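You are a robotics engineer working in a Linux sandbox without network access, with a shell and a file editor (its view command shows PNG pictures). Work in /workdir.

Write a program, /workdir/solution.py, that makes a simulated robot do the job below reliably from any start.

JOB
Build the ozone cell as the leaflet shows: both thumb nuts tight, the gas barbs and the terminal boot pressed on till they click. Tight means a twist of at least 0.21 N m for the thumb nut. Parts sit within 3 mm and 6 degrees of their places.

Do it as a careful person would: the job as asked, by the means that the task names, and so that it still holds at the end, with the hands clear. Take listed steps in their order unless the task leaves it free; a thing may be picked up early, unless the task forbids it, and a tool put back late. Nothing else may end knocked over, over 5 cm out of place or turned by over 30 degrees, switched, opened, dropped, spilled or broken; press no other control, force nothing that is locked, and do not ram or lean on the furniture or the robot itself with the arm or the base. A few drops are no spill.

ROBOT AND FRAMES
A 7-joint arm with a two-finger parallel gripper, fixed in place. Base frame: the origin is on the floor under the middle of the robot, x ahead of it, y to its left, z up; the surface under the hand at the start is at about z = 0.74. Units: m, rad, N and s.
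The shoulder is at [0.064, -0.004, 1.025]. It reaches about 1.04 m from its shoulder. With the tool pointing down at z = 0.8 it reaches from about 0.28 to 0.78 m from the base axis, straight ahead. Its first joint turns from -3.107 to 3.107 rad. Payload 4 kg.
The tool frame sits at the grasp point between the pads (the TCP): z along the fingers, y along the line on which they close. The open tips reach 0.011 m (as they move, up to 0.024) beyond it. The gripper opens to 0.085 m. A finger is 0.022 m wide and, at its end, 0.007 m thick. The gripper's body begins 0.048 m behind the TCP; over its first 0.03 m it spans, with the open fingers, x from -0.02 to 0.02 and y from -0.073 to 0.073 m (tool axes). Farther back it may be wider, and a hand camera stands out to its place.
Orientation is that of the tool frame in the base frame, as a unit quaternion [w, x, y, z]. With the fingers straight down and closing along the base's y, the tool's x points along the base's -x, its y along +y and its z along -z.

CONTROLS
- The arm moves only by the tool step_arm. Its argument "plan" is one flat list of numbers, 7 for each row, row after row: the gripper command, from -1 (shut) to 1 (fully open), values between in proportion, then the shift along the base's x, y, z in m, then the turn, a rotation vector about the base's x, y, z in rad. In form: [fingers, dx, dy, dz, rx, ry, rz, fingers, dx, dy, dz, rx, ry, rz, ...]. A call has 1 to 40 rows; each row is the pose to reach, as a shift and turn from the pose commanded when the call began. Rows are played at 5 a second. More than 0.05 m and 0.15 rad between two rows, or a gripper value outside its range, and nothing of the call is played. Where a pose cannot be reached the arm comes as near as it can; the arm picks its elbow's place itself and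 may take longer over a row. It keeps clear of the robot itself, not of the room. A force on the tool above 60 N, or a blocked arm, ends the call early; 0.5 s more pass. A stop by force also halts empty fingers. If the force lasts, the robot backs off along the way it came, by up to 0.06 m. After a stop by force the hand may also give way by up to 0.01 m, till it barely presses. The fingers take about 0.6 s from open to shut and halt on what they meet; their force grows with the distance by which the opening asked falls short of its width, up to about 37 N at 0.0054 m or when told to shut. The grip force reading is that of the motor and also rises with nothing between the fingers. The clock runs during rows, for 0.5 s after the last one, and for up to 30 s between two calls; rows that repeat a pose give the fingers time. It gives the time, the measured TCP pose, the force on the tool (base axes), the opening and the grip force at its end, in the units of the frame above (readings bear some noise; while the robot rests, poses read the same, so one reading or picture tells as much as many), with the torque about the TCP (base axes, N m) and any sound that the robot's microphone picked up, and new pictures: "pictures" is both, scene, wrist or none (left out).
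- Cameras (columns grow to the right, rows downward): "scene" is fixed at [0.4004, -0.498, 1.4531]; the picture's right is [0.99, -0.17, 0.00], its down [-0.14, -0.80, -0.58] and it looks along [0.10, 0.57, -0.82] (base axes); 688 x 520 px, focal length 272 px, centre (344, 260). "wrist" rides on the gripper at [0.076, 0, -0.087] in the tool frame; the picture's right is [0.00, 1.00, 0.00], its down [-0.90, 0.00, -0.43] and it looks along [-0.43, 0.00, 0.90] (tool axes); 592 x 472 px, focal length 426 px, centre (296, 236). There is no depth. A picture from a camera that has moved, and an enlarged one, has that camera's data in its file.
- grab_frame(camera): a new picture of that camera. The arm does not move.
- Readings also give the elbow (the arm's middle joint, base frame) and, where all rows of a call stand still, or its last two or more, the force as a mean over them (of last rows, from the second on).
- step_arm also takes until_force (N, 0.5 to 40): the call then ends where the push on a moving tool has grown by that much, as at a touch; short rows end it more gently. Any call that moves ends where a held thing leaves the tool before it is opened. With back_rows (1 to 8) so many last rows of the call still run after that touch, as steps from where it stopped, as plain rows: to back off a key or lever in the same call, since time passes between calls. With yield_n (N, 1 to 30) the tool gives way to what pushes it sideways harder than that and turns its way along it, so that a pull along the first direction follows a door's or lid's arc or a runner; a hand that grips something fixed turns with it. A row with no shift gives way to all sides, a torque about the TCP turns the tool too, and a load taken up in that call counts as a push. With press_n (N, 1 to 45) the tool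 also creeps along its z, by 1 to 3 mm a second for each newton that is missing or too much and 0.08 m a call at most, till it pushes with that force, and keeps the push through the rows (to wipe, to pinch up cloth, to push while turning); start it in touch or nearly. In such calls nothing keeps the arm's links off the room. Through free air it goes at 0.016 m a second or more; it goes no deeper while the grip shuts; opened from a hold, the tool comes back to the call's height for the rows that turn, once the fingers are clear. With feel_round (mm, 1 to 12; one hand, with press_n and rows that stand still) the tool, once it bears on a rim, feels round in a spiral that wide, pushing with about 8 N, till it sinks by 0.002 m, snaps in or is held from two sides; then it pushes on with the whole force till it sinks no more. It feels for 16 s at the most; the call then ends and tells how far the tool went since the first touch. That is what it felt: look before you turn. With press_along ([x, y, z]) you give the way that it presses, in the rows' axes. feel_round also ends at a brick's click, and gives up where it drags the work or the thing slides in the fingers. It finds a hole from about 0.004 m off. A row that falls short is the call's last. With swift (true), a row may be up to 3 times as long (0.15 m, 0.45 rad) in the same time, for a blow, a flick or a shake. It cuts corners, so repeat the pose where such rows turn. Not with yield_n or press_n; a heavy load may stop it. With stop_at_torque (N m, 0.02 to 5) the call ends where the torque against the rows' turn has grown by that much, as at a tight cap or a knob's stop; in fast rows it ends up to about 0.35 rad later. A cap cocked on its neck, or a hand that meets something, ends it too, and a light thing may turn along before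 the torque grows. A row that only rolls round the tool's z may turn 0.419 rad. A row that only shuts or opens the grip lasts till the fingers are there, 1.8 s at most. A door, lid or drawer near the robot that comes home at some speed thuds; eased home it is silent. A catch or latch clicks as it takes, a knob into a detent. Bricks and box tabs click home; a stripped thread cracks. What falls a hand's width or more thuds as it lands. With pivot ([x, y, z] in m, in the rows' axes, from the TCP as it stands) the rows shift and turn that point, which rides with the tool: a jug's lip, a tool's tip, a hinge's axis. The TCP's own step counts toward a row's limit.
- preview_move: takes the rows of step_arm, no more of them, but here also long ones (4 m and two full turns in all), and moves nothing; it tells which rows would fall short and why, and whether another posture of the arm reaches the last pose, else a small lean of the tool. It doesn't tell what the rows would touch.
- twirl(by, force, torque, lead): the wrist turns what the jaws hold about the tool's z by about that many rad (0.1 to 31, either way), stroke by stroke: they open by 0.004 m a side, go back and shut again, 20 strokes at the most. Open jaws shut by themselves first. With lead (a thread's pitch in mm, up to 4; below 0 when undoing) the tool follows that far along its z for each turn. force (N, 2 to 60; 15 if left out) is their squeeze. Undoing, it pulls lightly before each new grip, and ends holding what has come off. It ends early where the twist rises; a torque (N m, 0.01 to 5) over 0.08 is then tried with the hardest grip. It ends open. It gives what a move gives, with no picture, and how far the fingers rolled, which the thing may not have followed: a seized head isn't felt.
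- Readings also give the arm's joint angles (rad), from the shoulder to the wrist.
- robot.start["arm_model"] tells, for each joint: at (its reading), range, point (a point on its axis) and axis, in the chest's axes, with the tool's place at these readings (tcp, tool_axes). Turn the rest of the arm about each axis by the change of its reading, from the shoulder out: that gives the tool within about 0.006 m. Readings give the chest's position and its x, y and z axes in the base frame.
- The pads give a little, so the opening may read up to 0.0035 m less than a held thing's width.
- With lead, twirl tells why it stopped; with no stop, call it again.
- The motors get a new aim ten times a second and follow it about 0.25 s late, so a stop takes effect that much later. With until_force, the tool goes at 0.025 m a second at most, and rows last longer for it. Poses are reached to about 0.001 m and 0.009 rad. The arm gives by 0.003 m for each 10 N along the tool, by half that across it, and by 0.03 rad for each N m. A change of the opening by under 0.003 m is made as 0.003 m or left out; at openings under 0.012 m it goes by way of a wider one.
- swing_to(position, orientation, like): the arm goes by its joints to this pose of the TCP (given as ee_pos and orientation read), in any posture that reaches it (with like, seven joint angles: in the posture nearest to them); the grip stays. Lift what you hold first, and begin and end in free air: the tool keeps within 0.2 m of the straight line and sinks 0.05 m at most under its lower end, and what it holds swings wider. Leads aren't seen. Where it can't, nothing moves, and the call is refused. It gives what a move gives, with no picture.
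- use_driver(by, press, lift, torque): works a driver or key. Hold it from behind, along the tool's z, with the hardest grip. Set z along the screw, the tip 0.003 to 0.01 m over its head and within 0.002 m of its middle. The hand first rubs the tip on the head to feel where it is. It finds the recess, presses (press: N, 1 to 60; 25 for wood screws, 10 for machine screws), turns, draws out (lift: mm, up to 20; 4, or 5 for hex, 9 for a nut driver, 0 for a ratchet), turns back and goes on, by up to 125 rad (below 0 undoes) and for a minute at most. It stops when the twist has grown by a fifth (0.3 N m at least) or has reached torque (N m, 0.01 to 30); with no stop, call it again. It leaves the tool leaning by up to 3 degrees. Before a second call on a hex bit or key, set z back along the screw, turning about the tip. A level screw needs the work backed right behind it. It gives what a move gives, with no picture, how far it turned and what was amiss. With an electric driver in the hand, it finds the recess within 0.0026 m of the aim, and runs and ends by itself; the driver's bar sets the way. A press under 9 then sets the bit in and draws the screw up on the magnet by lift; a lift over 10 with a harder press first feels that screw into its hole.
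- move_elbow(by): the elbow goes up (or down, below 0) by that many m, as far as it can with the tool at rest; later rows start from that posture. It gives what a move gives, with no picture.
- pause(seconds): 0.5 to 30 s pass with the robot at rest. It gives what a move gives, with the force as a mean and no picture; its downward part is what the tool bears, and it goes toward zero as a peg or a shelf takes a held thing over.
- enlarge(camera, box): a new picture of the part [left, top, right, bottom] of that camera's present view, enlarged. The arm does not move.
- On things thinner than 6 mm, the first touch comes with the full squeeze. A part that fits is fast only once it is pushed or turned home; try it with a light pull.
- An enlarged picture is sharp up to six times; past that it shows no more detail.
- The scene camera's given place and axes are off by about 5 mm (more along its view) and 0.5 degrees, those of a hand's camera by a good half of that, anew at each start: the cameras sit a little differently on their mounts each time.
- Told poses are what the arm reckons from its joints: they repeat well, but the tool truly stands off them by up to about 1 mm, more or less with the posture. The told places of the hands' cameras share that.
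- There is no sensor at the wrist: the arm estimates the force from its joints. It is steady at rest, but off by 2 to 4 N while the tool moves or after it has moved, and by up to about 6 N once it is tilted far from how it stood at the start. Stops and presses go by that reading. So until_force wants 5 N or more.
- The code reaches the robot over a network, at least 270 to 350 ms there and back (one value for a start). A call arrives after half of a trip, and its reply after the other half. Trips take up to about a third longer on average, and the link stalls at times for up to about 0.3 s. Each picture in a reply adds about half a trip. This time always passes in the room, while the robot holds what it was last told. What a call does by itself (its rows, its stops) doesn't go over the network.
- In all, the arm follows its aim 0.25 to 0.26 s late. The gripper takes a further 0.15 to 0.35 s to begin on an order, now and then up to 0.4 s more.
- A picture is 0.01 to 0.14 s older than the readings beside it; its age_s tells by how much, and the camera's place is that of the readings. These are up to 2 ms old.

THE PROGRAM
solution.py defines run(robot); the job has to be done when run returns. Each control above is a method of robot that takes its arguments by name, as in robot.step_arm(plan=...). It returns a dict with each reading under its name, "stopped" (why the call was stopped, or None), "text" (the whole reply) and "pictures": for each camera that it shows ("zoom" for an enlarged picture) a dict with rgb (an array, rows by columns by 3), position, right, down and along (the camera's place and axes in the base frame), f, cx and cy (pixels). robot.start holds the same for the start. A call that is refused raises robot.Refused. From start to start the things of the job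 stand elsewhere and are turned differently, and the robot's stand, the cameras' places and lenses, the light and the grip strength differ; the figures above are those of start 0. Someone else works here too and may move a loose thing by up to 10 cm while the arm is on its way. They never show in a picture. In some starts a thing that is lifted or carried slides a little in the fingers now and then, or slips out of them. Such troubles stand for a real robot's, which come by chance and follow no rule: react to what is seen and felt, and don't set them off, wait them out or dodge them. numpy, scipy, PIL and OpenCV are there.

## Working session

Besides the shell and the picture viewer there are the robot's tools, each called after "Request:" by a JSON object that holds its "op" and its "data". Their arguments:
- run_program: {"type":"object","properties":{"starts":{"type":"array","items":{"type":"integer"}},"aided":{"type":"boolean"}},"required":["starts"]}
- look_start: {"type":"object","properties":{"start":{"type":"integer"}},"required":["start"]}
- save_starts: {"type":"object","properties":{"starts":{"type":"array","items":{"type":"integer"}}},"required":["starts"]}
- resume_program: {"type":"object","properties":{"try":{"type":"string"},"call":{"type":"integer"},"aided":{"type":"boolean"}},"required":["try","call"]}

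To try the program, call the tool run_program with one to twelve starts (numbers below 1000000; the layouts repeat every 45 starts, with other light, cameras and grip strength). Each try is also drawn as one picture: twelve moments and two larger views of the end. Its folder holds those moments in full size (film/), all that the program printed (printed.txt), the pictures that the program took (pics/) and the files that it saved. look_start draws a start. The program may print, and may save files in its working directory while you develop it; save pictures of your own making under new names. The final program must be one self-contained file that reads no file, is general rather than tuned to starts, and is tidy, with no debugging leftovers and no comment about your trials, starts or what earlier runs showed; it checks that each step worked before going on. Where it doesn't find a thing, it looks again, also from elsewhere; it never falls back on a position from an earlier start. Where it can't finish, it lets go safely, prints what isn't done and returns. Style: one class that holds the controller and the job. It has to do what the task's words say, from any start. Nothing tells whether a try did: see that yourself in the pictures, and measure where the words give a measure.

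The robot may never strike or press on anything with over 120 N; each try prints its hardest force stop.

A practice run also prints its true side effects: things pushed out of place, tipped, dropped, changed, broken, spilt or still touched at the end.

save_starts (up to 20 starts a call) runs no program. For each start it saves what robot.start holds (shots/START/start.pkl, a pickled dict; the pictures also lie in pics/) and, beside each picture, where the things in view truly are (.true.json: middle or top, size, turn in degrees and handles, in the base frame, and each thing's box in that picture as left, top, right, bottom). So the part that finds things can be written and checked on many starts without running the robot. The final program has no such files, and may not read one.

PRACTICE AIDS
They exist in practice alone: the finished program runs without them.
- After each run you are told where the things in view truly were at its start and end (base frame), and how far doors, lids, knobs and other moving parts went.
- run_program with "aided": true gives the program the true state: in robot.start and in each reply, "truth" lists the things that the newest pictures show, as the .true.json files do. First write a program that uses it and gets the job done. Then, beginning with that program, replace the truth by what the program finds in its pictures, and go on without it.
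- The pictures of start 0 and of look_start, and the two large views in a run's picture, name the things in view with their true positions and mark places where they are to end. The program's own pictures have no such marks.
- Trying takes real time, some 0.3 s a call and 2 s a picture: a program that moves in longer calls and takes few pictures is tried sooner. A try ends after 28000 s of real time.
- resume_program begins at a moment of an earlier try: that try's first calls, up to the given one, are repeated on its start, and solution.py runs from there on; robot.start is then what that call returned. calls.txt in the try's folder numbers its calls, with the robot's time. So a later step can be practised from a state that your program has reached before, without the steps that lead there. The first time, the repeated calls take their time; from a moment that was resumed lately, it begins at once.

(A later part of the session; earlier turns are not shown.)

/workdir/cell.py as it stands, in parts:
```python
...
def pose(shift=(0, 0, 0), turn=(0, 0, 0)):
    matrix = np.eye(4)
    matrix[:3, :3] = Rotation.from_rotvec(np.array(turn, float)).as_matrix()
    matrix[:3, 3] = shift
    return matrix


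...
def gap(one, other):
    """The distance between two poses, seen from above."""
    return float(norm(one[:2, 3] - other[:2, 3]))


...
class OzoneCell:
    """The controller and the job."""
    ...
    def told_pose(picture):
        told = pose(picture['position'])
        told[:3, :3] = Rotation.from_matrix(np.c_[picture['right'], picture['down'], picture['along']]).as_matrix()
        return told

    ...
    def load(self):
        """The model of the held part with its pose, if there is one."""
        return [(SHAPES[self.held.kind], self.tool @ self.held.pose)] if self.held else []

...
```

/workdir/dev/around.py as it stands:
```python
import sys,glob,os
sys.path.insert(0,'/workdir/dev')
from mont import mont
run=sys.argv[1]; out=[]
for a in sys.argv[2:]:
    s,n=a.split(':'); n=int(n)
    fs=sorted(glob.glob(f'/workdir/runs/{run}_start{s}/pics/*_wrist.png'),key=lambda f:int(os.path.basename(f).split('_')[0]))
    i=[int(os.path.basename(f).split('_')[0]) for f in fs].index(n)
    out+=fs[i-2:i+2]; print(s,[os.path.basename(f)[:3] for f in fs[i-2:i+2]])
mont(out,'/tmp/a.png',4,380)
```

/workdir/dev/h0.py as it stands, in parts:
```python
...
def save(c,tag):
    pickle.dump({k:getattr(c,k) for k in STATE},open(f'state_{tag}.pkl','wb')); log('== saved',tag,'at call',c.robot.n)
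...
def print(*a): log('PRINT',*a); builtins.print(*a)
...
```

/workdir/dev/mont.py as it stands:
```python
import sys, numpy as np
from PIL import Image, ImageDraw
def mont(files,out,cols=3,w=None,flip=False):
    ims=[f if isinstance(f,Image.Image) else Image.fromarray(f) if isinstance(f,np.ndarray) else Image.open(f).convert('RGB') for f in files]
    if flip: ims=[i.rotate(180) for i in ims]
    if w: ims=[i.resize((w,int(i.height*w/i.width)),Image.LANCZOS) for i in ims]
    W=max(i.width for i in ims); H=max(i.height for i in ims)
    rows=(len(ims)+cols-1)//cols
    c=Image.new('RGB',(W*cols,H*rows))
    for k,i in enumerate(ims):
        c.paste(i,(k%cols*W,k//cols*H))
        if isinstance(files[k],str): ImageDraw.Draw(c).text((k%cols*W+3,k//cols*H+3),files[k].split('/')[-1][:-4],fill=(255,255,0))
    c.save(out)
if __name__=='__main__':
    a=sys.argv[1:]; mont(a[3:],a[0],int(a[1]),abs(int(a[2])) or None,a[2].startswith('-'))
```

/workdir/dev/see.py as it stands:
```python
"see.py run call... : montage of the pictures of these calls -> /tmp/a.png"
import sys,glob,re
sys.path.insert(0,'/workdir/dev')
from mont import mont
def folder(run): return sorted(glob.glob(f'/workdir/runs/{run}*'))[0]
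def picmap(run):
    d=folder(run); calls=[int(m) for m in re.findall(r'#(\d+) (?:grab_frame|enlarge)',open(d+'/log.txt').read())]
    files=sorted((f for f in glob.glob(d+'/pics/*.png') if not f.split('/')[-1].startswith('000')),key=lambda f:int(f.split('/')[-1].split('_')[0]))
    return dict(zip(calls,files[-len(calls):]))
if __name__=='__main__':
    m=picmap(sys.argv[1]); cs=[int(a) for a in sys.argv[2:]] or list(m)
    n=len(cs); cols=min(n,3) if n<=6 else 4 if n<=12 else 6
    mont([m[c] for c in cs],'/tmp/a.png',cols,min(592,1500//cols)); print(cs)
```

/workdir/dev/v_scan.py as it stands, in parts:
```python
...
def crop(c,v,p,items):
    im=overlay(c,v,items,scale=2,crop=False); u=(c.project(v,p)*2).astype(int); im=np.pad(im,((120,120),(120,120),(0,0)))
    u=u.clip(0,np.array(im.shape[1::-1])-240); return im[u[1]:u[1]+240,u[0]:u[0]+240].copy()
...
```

View /workdir/runs/045_start1000/film.png

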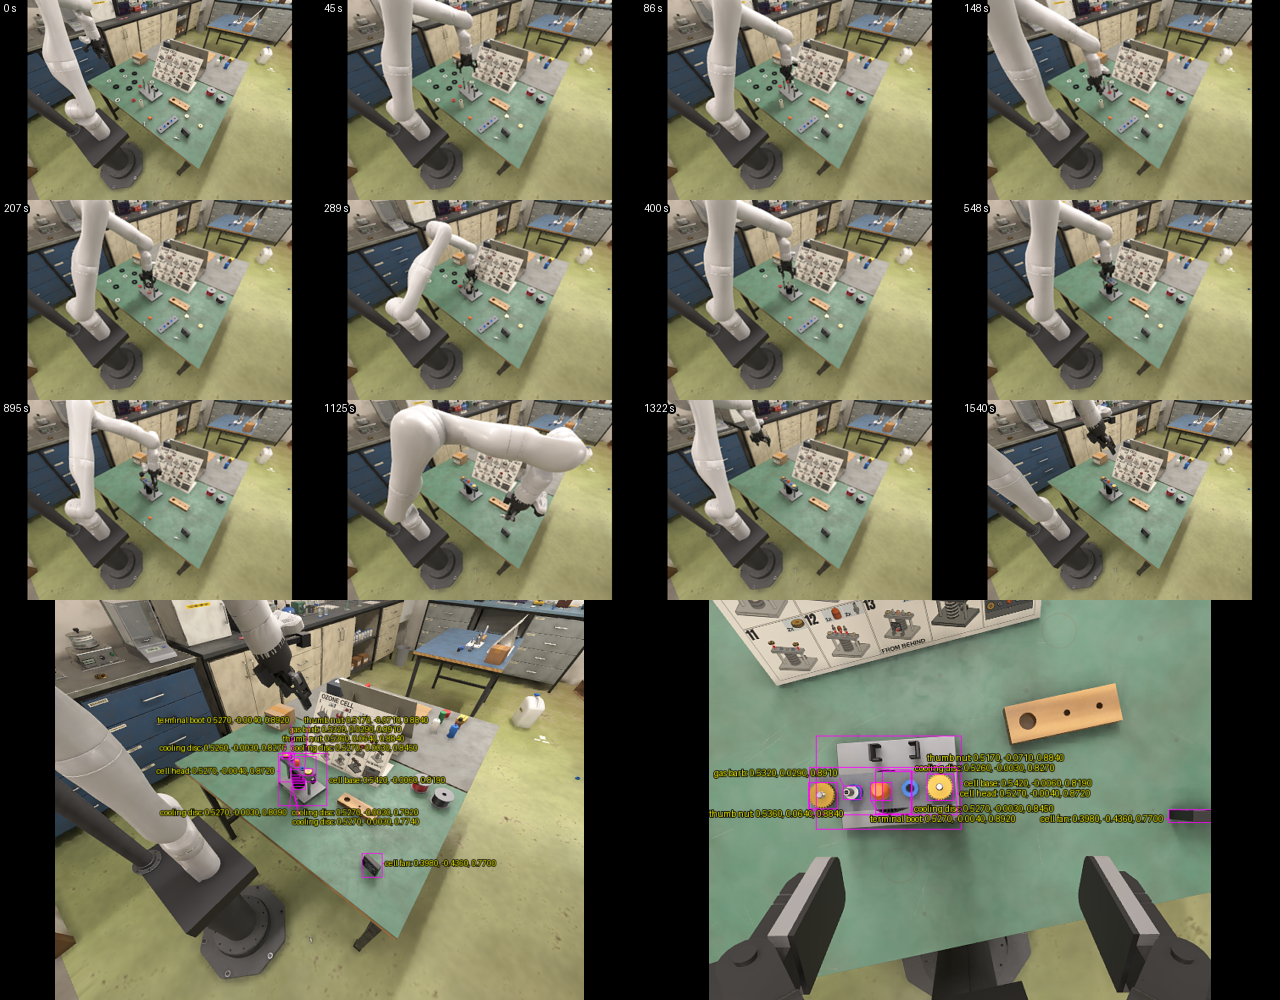

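```bash
cd /workdir; wc -l runs/045_start1000/calls.txt; sed -n 455,505p runs/045_start1000/calls.txt | cut -c1-260; ls runs/045_start1000/pics | grep png | tr '\n' ' ' | cut -c600-1500
```

```text
589 runs/045_start1000/calls.txt
455 1140.4 s step_arm
456 1142.0 s step_arm
457 1143.0 s step_arm
458 1144.4 s step_arm
459 1145.4 s step_arm
460 1146.7 s step_arm
461 1147.7 s step_arm
462 1148.8 s step_arm
463 1149.8 s step_arm
464 1151.2 s step_arm
465 1152.2 s step_arm
466 1153.3 s step_arm
467 1153.6 s grab_frame
468 1157.0 s step_arm
469 1162.1 s swing_to
470 1167.2 s swing_to
471 1169.4 s step_arm
472 1169.7 s grab_frame
473 1179.4 s step_arm
474 1181.6 s swing_to
475 1183.4 s swing_to
476 1185.6 s step_arm
477 1186.0 s grab_frame
478 1191.4 s swing_to
479 1191.8 s grab_frame
480 1196.4 s step_arm
481 1198.3 s swing_to
482 1200.0 s step_arm
483 1200.3 s grab_frame
484 1206.2 s swing_to
485 1206.5 s grab_frame
486 1211.9 s swing_to
487 1213.4 s step_arm
488 1215.0 s step_arm
489 1217.4 s step_arm
490 1219.1 s step_arm
491 1221.2 s step_arm
492 1222.8 s step_arm
493 1223.1 s grab_frame
494 1230.3 s swing_to
495 1230.7 s grab_frame
496 1239.3 s swing_to
497 1239.6 s grab_frame
498 1245.8 s swing_to
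499 1246.1 s grab_frame
500 1252.3 s swing_to
501 1252.7 s grab_frame
502 1258.0 s swing_to
503 1258.3 s grab_frame
504 1264.0 s swing_to
505 1264.3 s grab_frame
ng 282_wrist.png 290_wrist.png 297_wrist.png 303_wrist.png 311_wrist.png 320_wrist.png 329_wrist.png 349_wrist.png 358_wrist.png 371_wrist.png 374_wrist.png 382_wrist.png 389_wrist.png 407_wrist.png 409_wrist.png 416_wrist.png 423_wrist.png 441_wrist.png 454_wrist.png 471_wrist.png 486_wrist.png 490_wrist.png 499_wrist.png 510_wrist.png 523_wrist.png 528_wrist.png 537_wrist.png 539_wrist.png 545_wrist.png 547_wrist.png 566_wrist.png 568_wrist.png 570_wrist.png 572_wrist.png 575_wrist.png 577_wrist.png 579_wrist.png 581_wrist.png 583_wrist.png 585_wrist.png 587_wrist.png 589_wrist.png 591_wrist.png 593_wrist.png 595_wrist.png 598_wrist.png 600_wrist.png 602_wrist.png 604_wrist.png 606_wrist.png 608_wrist.png 610_wrist.png 612_wrist.png 614_wrist.png 616_wrist.png 619_wrist.png 621_wrist.png 623_wrist.png 625_wrist.png 627_wrist.png 629_wrist.png 631_wrist.png 633_wrist.png 635_wrist.png 63
```

```bash
cd /workdir; python3 dev/around.py 045 1000:537 1000:545 1000:566
```

```text
1000 ['523', '528', '537', '539']
1000 ['537', '539', '545', '547']
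1000 ['545', '547', '566', '568']
```

View /tmp/a.png

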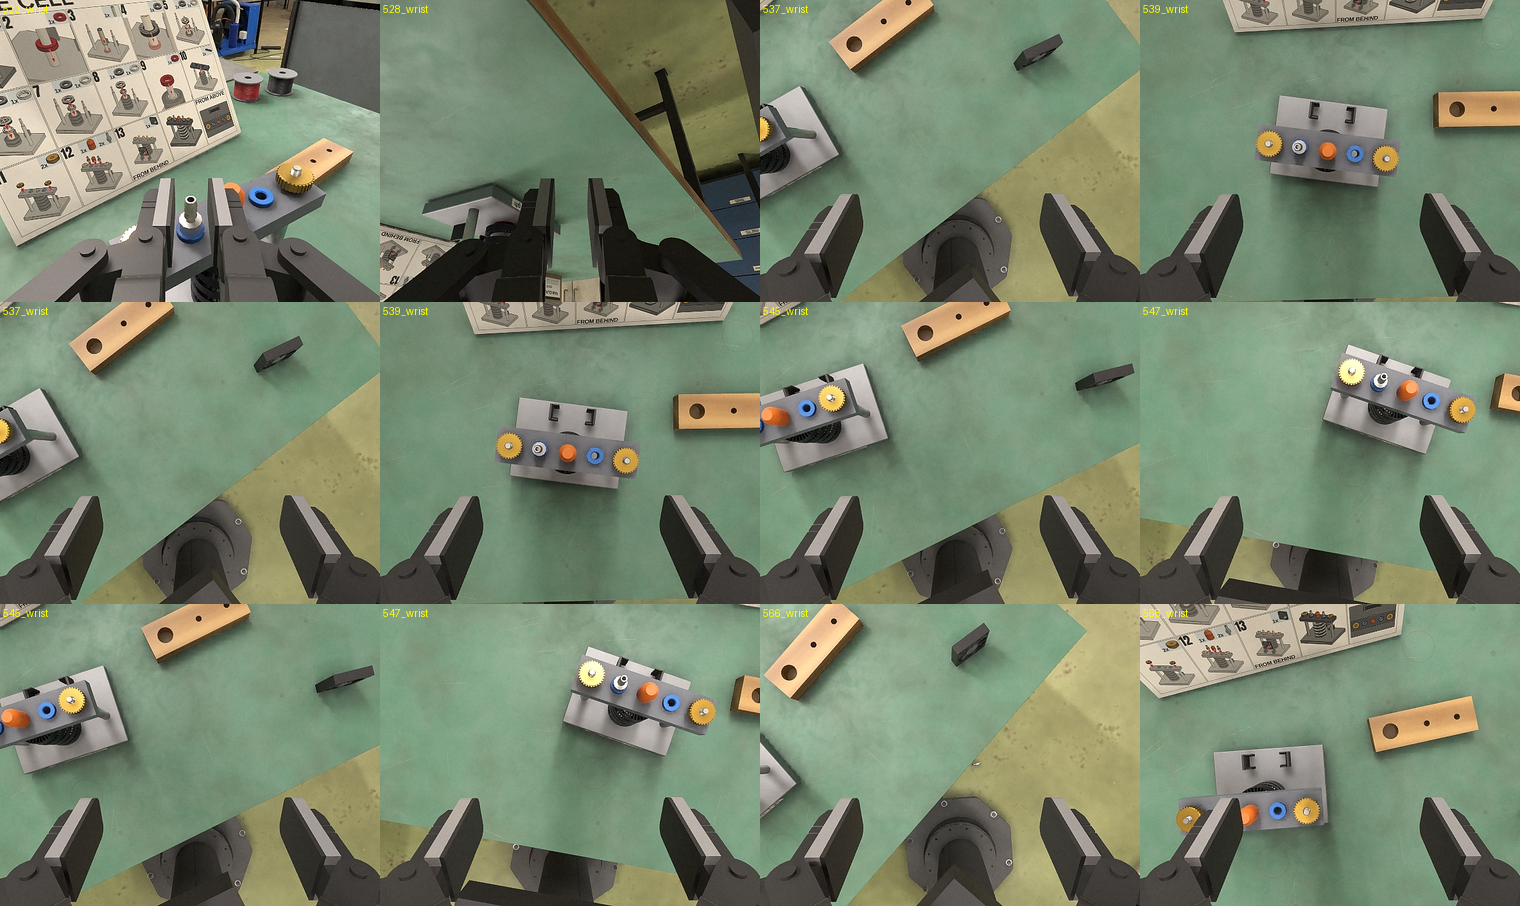

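```bash
cd /workdir; ls runs/045_start1000/film; cat > /tmp/tr.py <<'E'
import sys; sys.path[:0]=['/workdir/dev']
from off import *
import os
d='/workdir/runs/045_start1000/pics/'
on=pose((0.076,0,-0.087)); on[:3,:3]=np.c_[(0,1,0),(-0.9047,0,-0.426),(-0.426,0,0.9047)]
for f in sorted(glob.glob(d+'*_wrist.json'),key=lambda f:int(os.path.basename(f).split('_')[0])):
    p=json.load(open(f)); T=OzoneCell.told_pose(p)@inv(on); n=int(os.path.basename(f).split('_')[0])
    if n<30 or 340<n<570: print(n,(T[:3,3]*1000).round(0),'z',T[:3,2],'x',T[:3,0])
E
python3 /tmp/tr.py; python3 - <<'E'
import json,glob
for f in glob.glob('/workdir/shots/1000/pics/*.true.json')+glob.glob('/workdir/shots/1000/*.true.json'):
    j=json.load(open(f)); print(f)
    for t in (j if isinstance(j,list) else j.get('things',j)): print('  ',t if isinstance(t,str) else (t.get('name'),t.get('centre'),t.get('yaw')))
E
```

```text
00_0s.png
01_45s.png
02_86s.png
03_148s.png
04_207s.png
05_289s.png
06_400s.png
07_548s.png
08_895s.png
09_1125s.png
10_1322s.png
11_1540s.png
0 [ 379.  290. 1039.] z [ 0.01  0.   -1.  ] x [-1.   -0.   -0.01]
3 [ 351.  451. 1239.] z [ 0.23  0.35 -0.91] x [0.49 0.77 0.42]
5 [ 483.  332. 1239.] z [ 0.33  0.26 -0.91] x [0.71 0.56 0.42]
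8 [ 568.  175. 1239.] z [ 0.4   0.14 -0.91] x [0.86 0.29 0.42]
10 [ 597.   -2. 1239.] z [ 0.42  0.01 -0.91] x [0.91 0.   0.42]
12 [ 567. -177. 1239.] z [ 0.4  -0.14 -0.91] x [ 0.86 -0.3   0.42]
15 [ 482. -334. 1239.] z [ 0.33 -0.26 -0.91] x [ 0.71 -0.56  0.42]
17 [ 350. -454. 1239.] z [ 0.23 -0.35 -0.91] x [ 0.49 -0.76  0.42]
20 [527.  -3. 981.] z [ 0.  0. -1.] x [-0.71 -0.7  -0.  ]
23 [528.  -3. 981.] z [-0. -0. -1.] x [ 0.7  -0.72 -0.  ]
26 [528.  -3. 981.] z [-0.01 -0.   -1.  ] x [ 0.71  0.7  -0.  ]
29 [527.  -3. 980.] z [ 0.01 -0.   -1.  ] x [-0.7   0.71 -0.  ]
349 [ 385. -307.  865.] z [-0.01 -0.   -1.  ] x [ 0.98 -0.2  -0.01]
358 [521. -33. 943.] z [ 0.   -0.01 -1.  ] x [ 0.14  0.99 -0.01]
371 [522. -34. 944.] z [ 0.   -0.01 -1.  ] x [ 0.14  0.99 -0.01]
374 [ 516. -493.  870.] z [ 0. -0. -1.] x [ 0.25  0.97 -0.  ]
382 [505.  59. 950.] z [ 0. -0. -1.] x [0.99 0.12 0.  ]
389 [506.  60. 949.] z [ 0. -0. -1.] x [ 0.99  0.12 -0.  ]
407 [505.  60. 949.] z [-0. -0. -1.] x [ 0.99  0.12 -0.  ]
409 [ 527. -380.  871.] z [-0.01  0.   -1.  ] x [ 1.    0.   -0.01]
416 [487. -67. 949.] z [-0.    0.01 -1.  ] x [ 0.99 -0.14 -0.01]
423 [488. -66. 950.] z [-0.01 -0.   -1.  ] x [ 0.99 -0.14 -0.01]
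441 [487. -67. 949.] z [-0.01  0.01 -1.  ] x [ 0.99 -0.14 -0.01]
454 [ 344. -158.  868.] z [-0.02 -0.5  -0.86] x [ 0.04  0.86 -0.5 ]
471 [497. -41. 940.] z [ 0.53  0.68 -0.5 ] x [0.31 0.4  0.86]
486 [497. -40. 939.] z [ 0.53  0.67 -0.52] x [0.32 0.42 0.85]
490 [ 272. -187.  868.] z [ 0.11  0.14 -0.98] x [-0.57 -0.8  -0.18]
499 [ 343. -428.  869.] z [-0.04  0.17 -0.98] x [ 0.25 -0.95 -0.18]
510 [493.  60. 945.] z [ 0.78 -0.6  -0.18] x [ 0.14 -0.11  0.98]
523 [493.  58. 945.] z [ 0.78 -0.6  -0.17] x [ 0.14 -0.1   0.98]
528 [ 267. -191.  868.] z [ 0.29  0.41 -0.86] x [-0.5 -0.7 -0.5]
537 [ 336. -213. 1089.] z [ 0.34 -0.26 -0.91] x [ 0.72 -0.55  0.42]
539 [ 496.   -5. 1089.] z [ 0.42 -0.01 -0.91] x [ 0.91 -0.01  0.42]
545 [ 372. -152. 1089.] z [ 0.38 -0.18 -0.91] x [ 0.81 -0.4   0.42]
547 [ 409.   66. 1089.] z [ 0.41  0.08 -0.91] x [0.89 0.17 0.42]
566 [ 288. -262. 1090.] z [ 0.28 -0.32 -0.9 ] x [ 0.6  -0.68  0.43]
568 [ 544. -105. 1088.] z [ 0.41 -0.09 -0.91] x [ 0.89 -0.19  0.42]
/workdir/shots/1000/pics/000_wrist.true.json
   ('cell base', [0.541, -0.005, 0.819], -98.0)
   ('tube seal', [0.546, 0.136, 0.744], 93.0)
   ('tube seal', [0.386, 0.053, 0.744], 114.0)
   ('ceramic tube', [0.382, -0.051, 0.782], 1.0)
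   ('cooling disc', [0.4, 0.308, 0.745], 104.0)
   ('cell spacer', [0.663, 0.087, 0.744], -4.0)
   ('cooling disc', [0.556, 0.222, 0.745], 175.0)
   ('cell spacer', [0.408, 0.428, 0.744], -83.0)
   ('cooling disc', [0.463, 0.195, 0.745], 110.0)
   ('cell spacer', [0.557, 0.364, 0.744], 151.0)
   ('cooling disc', [0.602, 0.471, 0.745], 20.0)
   ('cell spacer', [0.304, 0.16, 0.744], 137.0)
   ('cooling disc', [0.652, 0.326, 0.745], -125.0)
   ('cell head', [0.385, -0.306, 0.75], 168.0)
   ('cell fan', [0.398, -0.436, 0.77], -102.0)
   ('thumb nut', [0.516, -0.492, 0.747], 133.0)
/workdir/shots/1000/pics/000_scene.true.json
   ('cell base', [0.541, -0.005, 0.819], -98.0)
   ('tube seal', [0.546, 0.136, 0.744], 93.0)
   ('tube seal', [0.386, 0.053, 0.744], 114.0)
   ('ceramic tube', [0.382, -0.051, 0.782], 1.0)
   ('cooling disc', [0.4, 0.308, 0.745], 104.0)
   ('cell spacer', [0.663, 0.087, 0.744], -4.0)
   ('cooling disc', [0.556, 0.222, 0.745], 175.0)
   ('cell spacer', [0.408, 0.428, 0.744], -83.0)
   ('cooling disc', [0.463, 0.195, 0.745], 110.0)
   ('cell spacer', [0.557, 0.364, 0.744], 151.0)
   ('cooling disc', [0.602, 0.471, 0.745], 20.0)
   ('cell spacer', [0.304, 0.16, 0.744], 137.0)
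   ('cooling disc', [0.652, 0.326, 0.745], -125.0)
   ('cell head', [0.385, -0.306, 0.75], 168.0)
   ('cell fan', [0.398, -0.436, 0.77], -102.0)
   ('thumb nut', [0.516, -0.492, 0.747], 133.0)
```

```bash
cd /workdir; python3 - <<'E'
import sys; sys.path[:0]=['/workdir/dev']
from mont import mont
d='runs/045_start1000/pics/'
mont([d+f'{n:03d}_wrist.png' for n in (12,15,349,454,490,499)],'/tmp/a.png',3,500)
E
sed -n 408,455p runs/045_start1000/calls.txt | tr '\n' ';'
```

```text
408 1053.5 s step_arm;409 1055.3 s step_arm;410 1058.5 s swing_to;411 1060.6 s swing_to;412 1062.7 s swing_to;413 1065.6 s swing_to;414 1068.0 s swing_to;415 1069.2 s step_arm;416 1069.5 s grab_frame;417 1071.9 s step_arm;418 1073.2 s step_arm;419 1074.3 s step_arm;420 1075.6 s step_arm;421 1076.7 s step_arm;422 1078.0 s step_arm;423 1079.1 s step_arm;424 1080.1 s step_arm;425 1081.1 s step_arm;426 1082.1 s step_arm;427 1083.2 s step_arm;428 1084.6 s step_arm;429 1085.6 s step_arm;430 1086.6 s step_arm;431 1087.0 s grab_frame;432 1089.1 s step_arm;433 1093.5 s swing_to;434 1097.4 s swing_to;435 1097.8 s grab_frame;436 1100.3 s step_arm;437 1102.2 s step_arm;438 1103.7 s step_arm;439 1104.9 s step_arm;440 1106.7 s step_arm;441 1108.2 s step_arm;442 1109.2 s step_arm;443 1112.7 s swing_to;444 1113.1 s grab_frame;445 1115.8 s step_arm;446 1117.7 s step_arm;447 1119.1 s step_arm;448 1120.4 s step_arm;449 1122.2 s step_arm;450 1124.9 s step_arm;451 1130.3 s swing_to;452 1135.9 s swing_to;453 1137.5 s step_arm;454 1137.8 s grab_frame;455 1140.4 s step_arm;
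```

View /tmp/a.png

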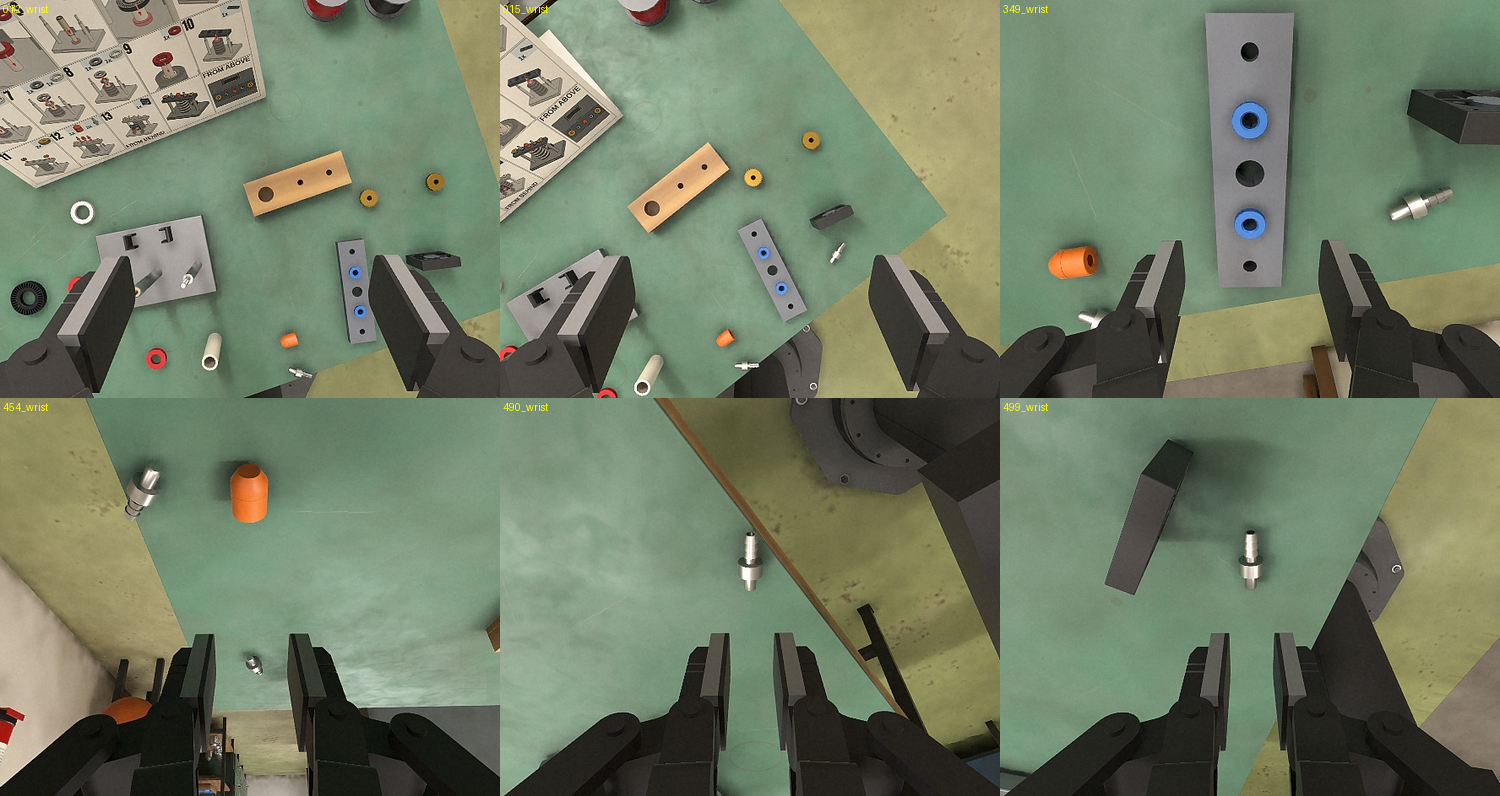

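```bash
cd /workdir; cat > /tmp/chk.py <<'E'
import numpy as np
R={ # base xy yaw; discs; head xy yaw; fan xy yaw; nuts; barbs; boot  (true end values of run 045)
450:((.624,-.101,-90),[(.61,-.1),(.61,-.101),(.609,-.101),(.61,-.101),(.609,-.101)],(.61,-.101,-90),(.67,-.101,-90),[(.609,-.033),(.609,-.169)],[(.61,-.134),(.61,-.068)],(.609,-.101)),
1001:((.516,.116,-10),[(.514,.102),(.514,.101)],(.514,.1,170),(.524,.16,-10),[(.581,.089),(.447,.112)],[(.481,.106),(.546,.094)],(.514,.101)),
1002:((.581,.082,-90),[(.566,.083),(.566,.082)],(.567,.083,90),(.627,.082,90),[(.566,.15),(.566,.014)],[(.567,.05),(.567,.116)],(.566,.082)),
1003:((.539,-.054,3),[(.539,-.069),(.539,-.068)],(.54,-.069,-178),(.537,-.009,-178),[(.607,-.066),(.471,-.072)],[(.573,-.068),(.507,-.071)],(.539,-.069)),
1004:((.539,.108,-92),[(.524,.109),(.523,.108),(.524,.108)],(.525,.11,-92),(.585,.107,-92),[(.522,.041),(.527,.177)],[(.526,.143),(.524,.077)],(.524,.109)),
1005:((.67,-.065,-72),[(.656,-.069),(.655,-.069)],(.655,-.069,107),(.713,-.051,-73),[(.635,-.005),(.676,-.134)],[(.646,-.038),(.665,-.101)],(.656,-.069)),
1006:((.614,.092,-91),[(.6,.092),(.599,.092)],(.6,.093,-91),(.659,.092,-91),[(.6,.16),(.598,.024)],[(.6,.126),(.599,.06)],(.599,.092)),
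1007:((.635,.011,-118),[(.621,.018),(.62,.018),(.621,.017)],(.622,.019,62),(.676,-.009,-118),[(.653,.078),(.59,-.042)],[(.637,.048),(.607,-.011)],(.622,.018)),
1008:((.643,-.097,113),[(.656,-.091),(.657,-.091),(.656,-.092)],(.657,-.091,-67),(.602,-.115,113),[(.684,-.154),(.63,-.029)],[(.671,-.122),(.644,-.061)],(.657,-.092)),
1009:((.579,-.031,-41),[(.569,-.042),(.568,-.042),(.569,-.041),(.569,-.043)],(.569,-.042,-41),(.609,.003,139),[(.517,.002),(.62,-.087)],[(.594,-.064),(.544,-.021)],(.569,-.043)),
1010:((.541,.113,-92),[(.526,.113),(.527,.113),(.526,.114)],(.526,.114,88),(.587,.112,-92),[(.528,.181),(.524,.046)],[(.527,.147),(.525,.081)],(.526,.113))}
for s,(b,d,h,f,n,ba,bo) in R.items():
    a=np.radians(b[2]); X=np.array([np.cos(a),np.sin(a)]); Y=np.array([-X[1],X[0]]); c=np.array(b[:2])-.015*Y
    e=lambda p,*qs: 1000*min(np.linalg.norm(np.array(p[:2])-q) for q in qs)
    t=lambda y: abs((y-b[2]+90)%180-90)
    print(s,'mm: disc %.1f head %.1f fan %.1f nut %.1f barb %.1f boot %.1f | deg: head %d fan %d'%(max(e(p,c) for p in d),e(h,c),e(f,c+.06*Y),max(e(p,c+.068*X,c-.068*X) for p in n),max(e(p,c+.033*X,c-.033*X) for p in ba),e(bo,c),t(h[2]),t(f[2])))
E
python3 /tmp/chk.py; python3 dev/around.py 045 1002:287 1002:454 1009:204 450:78
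```

```text
450 mm: disc 1.4 head 1.0 fan 1.0 nut 0.0 barb 1.0 boot 0.0 | deg: head 0 fan 0
1001 mm: disc 1.0 head 1.4 fan 0.4 nut 1.2 barb 1.5 boot 0.6 | deg: head 0 fan 0
1002 mm: disc 1.0 head 1.4 fan 1.0 nut 0.0 barb 1.4 boot 0.0 | deg: head 0 fan 0
1003 mm: disc 1.3 head 0.2 fan 0.4 nut 1.0 barb 0.8 boot 0.8 | deg: head 1 fan 1
1004 mm: disc 1.1 head 1.8 fan 1.2 nut 0.8 barb 1.9 boot 0.5 | deg: head 0 fan 0
1005 mm: disc 1.0 head 1.0 fan 0.2 nut 0.8 barb 0.9 boot 0.7 | deg: head 1 fan 1
1006 mm: disc 1.0 head 1.2 fan 0.8 nut 0.3 barb 0.9 boot 0.3 | deg: head 0 fan 0
1007 mm: disc 1.8 head 1.0 fan 1.7 nut 0.7 barb 0.9 boot 0.2 | deg: head 0 fan 0
1008 mm: disc 1.2 head 0.2 fan 0.6 nut 0.7 barb 1.4 boot 0.9 | deg: head 0 fan 0
1009 mm: disc 1.3 head 0.4 fan 0.5 nut 0.9 barb 0.4 boot 0.7 | deg: head 0 fan 0
1010 mm: disc 1.1 head 0.5 fan 1.2 nut 0.6 barb 0.5 boot 0.5 | deg: head 0 fan 0
1002 ['271', '276', '287', '290']
1002 ['420', '442', '454', '457']
1009 ['189', '193', '204', '207']
450 ['054', '065', '078', '080']
```

View /tmp/a.png

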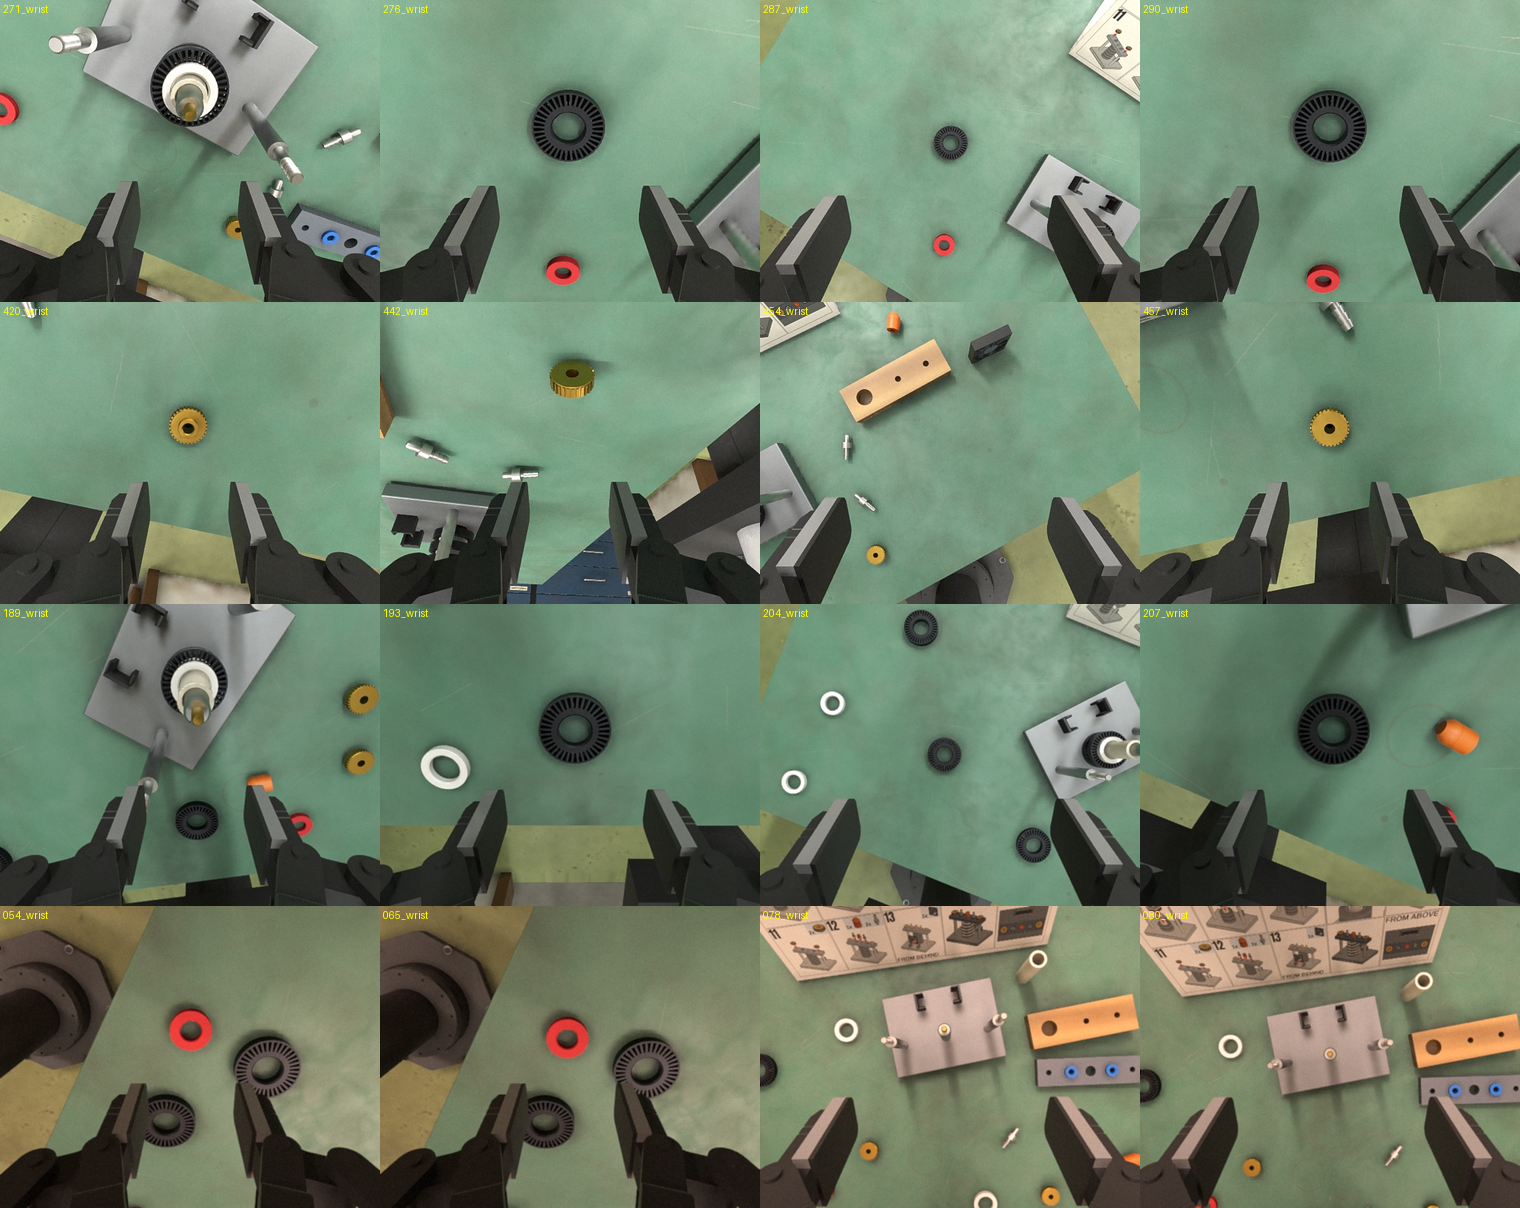

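```bash
cd /workdir; cat > /tmp/seq.py <<'E'
import sys; sys.path[:0]=['/workdir/dev']
from off import *
import os
on=pose((0.076,0,-0.087)); on[:3,:3]=np.c_[(0,1,0),(-0.9047,0,-0.426),(-0.426,0,0.9047)]
for s in range(1001,1011):
    d=f'/workdir/runs/045_start{s}/pics/'; L=[]
    for f in sorted(glob.glob(d+'*_wrist.json'),key=lambda f:int(os.path.basename(f).split('_')[0])):
        L.append((int(os.path.basename(f).split('_')[0]),OzoneCell.told_pose(json.load(open(f)))@inv(on)))
    c=L[9][1]; out=''; odd=[]
    for n,T in L[12:]:
        k='H' if T[2,3]>1.06 else ('c' if gap(T,c)<0.125 and T[2,3]>0.895 or gap(T,c)<0.075 else 'P')
        out+=(f' {n}P' if k=='P' else k)
    print(s,out)
E
python3 /tmp/seq.py; python3 - <<'E'
from PIL import Image
ims=[Image.open(f'/workdir/runs/045_start{s}/film.png').crop((709,600,1211,1000)).resize((376,300)) for s in range(1001,1011)]
W=Image.new('RGB',(376*4,900))
for i,m in enumerate(ims): W.paste(m,(376*(i%4),300*(i//4)))
W.save('/tmp/b.png')
E
```

```text
1001  34Pcc 79Pcc 105Pcc 125Pcc 144Pcc 163Pcc 182Pcc 201Pcc 220Pcc 240Pcc 261Pcc 279Pcc 317Pcc 341Pccc 378Pccc 414Pcc 442Pcc 469Pcc 492PccH
1002  34Pccccc 106Pcc 126Pcc 146Pcc 167Pcc 188P 198Pcc 219Pcc 237Pcc 256Pcc 276PH 290Pcc 310Pcc 349Pcc 374Pccc 409P 418P 420P 442PH 457Pccc 493P 506Pcc 539Pcc 566Pcc 593PccH
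1003  34Pcc 81Pcc 108P 118P 120Pcc 139Pcc 158Pcc 177Pcc 196Pcc 215Pcc 233Pcc 252Pcc 270Pcc 288Pcc 330Pcc 353Pccc 402Pccc 442Pcc 469Pcc 499P 512Pcc 546PccH
1004  37Pcc 83Pcc 110Pcc 132Pcc 151Pcc 175P 183P 186Pcc 207Pcc 225Pcc 246Pcc 266Pcc 284Pcc 303P 312Pcc 348Pcc 373Pccc 410Pccc 446P 459Pcc 493Pcc 523Pcc 551PccH
1005  34Pcc 80Pcc 108Pcc 130Pcc 152Pcc 173Pcc 192Pcc 210Pcc 229Pcc 247Pcc 266Pcc 284Pcc 324Pcc 353Pccc 391Pccc 426Pcc 453Pcc 484Pcc 516PccH
1006  35Pcc 78Pcc 105Pcc 127Pcc 149Pcc 170Pcc 191P 200P 202Pcc 225Pcc 248Pcc 268Pcc 287Pcc 307Pcc 348Pcc 374Pccc 411Pccc 449P 462Pcc 493Pcc 524Pcc 555PccH
1007  34Pcc 98Pcc 126Pcc 146Pcc 167Pcc 189P 197Pcc 216Pcc 235Pcc 253Pcc 272P 274Pcc 292Pcc 310Pcc 346Pcc 369Pccc 406Pccc 451Pcc 483Pcc 512P 526Pcc 555PccH
1008  33Pcc 89Pcc 116Pcc 136Pcc 155Pcc 176Pcc 197Pcc 216Pcc 234Pcc 255Pcc 273P 283Pcc 301Pcc 339Pcc 364Pccc 410Pccc 446Pcc 475Pcc 503Pcc 530PccH
1009  34Pcc 80Pcc 107Pcc 129Pcc 153Pcc 174Pcc 193PH 207Pcc 228Pcc 248Pcc 269Pcc 287Pcc 305Pcc 341Pcc 364Pccc 399Pccc 434Pcc 462Pcc 488Pcc 514PccH
1010  33P 43P 46Pcc 121Pcc 147Pcc 169Pcc 190Pcc 209Pcc 227Pcc 246Pcc 268Pcc 289Pcc 309Pcc 327Pcc 365Pcc 392Pccc 431Pccc 466Pcc 492Pcc 520Pcc 546PccH
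```

View /tmp/b.png

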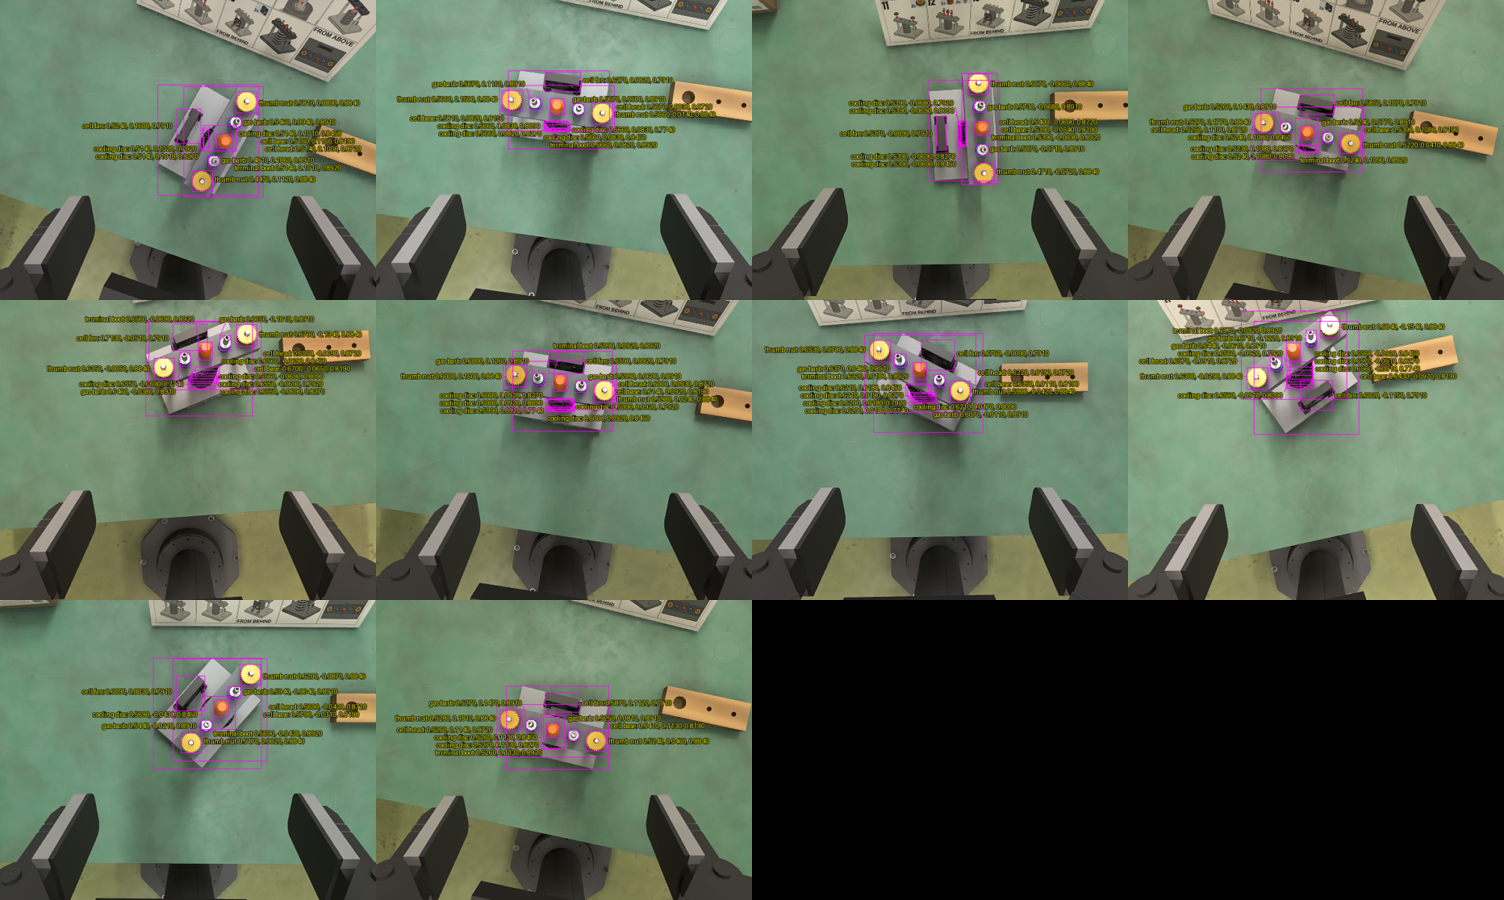

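```bash
cd /workdir; python3 - <<'E'
import sys; sys.path[:0]=['/workdir/dev']
from mont import mont
P=[(1002,188,198),(1002,409,418),(1003,108,118),(1004,175,183),(1004,303,312),(1006,191,200),(1007,189,197),(1007,272,274),(1008,273,283),(1010,33,43)]
mont([f'runs/045_start{s}/pics/{n:03d}_wrist.png' for s,a,b in P for n in (a,b)],'/tmp/a.png',6,260)
import glob,os
for s,a,b in P:
    fs=sorted(int(os.path.basename(f).split('_')[0]) for f in glob.glob(f'runs/045_start{s}/pics/*_wrist.png'))
    calls=[l.split() for l in open(f'runs/045_start{s}/calls.txt')]
    g=[i for i,c in enumerate(calls) if c[-1]=='grab_frame']
    i,j=g[fs.index(a)-1],g[fs.index(b)-1]
    print(s,a,b,[(calls[k][-1][:2],round(float(calls[k][1])-float(calls[k-1][1]),1)) for k in range(i+1,j)])
E
```

```text
1002 188 198 [('st', 2.8), ('st', 1.9), ('st', 2.1), ('st', 1.3), ('st', 1.8), ('st', 1.5), ('st', 1.0), ('st', 1.8)]
1002 409 418 [('st', 2.5), ('st', 1.8), ('st', 1.4), ('st', 1.3), ('st', 1.5), ('st', 1.6), ('st', 1.1), ('st', 1.3)]
1003 108 118 [('st', 2.9), ('st', 2.0), ('st', 1.9), ('st', 1.2), ('st', 2.1), ('st', 1.6), ('st', 2.1)]
1004 175 183 [('st', 2.7), ('st', 2.0), ('st', 2.1), ('st', 1.3), ('st', 1.5), ('st', 1.6), ('st', 1.4)]
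1004 303 312 [('st', 2.4), ('st', 2.0), ('st', 2.4), ('st', 1.4), ('st', 1.7), ('st', 1.4), ('st', 1.2), ('st', 1.3)]
1006 191 200 [('st', 2.7), ('st', 1.9), ('st', 1.8), ('st', 1.2), ('st', 1.9), ('st', 1.5), ('st', 1.8)]
1007 189 197 [('st', 2.8), ('st', 2.0), ('st', 2.0), ('st', 1.3), ('st', 1.7), ('st', 1.5), ('sw', 2.6)]
1007 272 274 [('st', 5.1)]
1008 273 283 [('st', 2.2), ('st', 1.9), ('st', 2.0), ('st', 1.2), ('st', 2.0), ('st', 1.6), ('st', 1.1), ('st', 1.2)]
1010 33 43 [('st', 2.2), ('st', 1.9), ('st', 1.4), ('st', 1.2), ('st', 1.4), ('st', 1.4), ('st', 1.3)]
```

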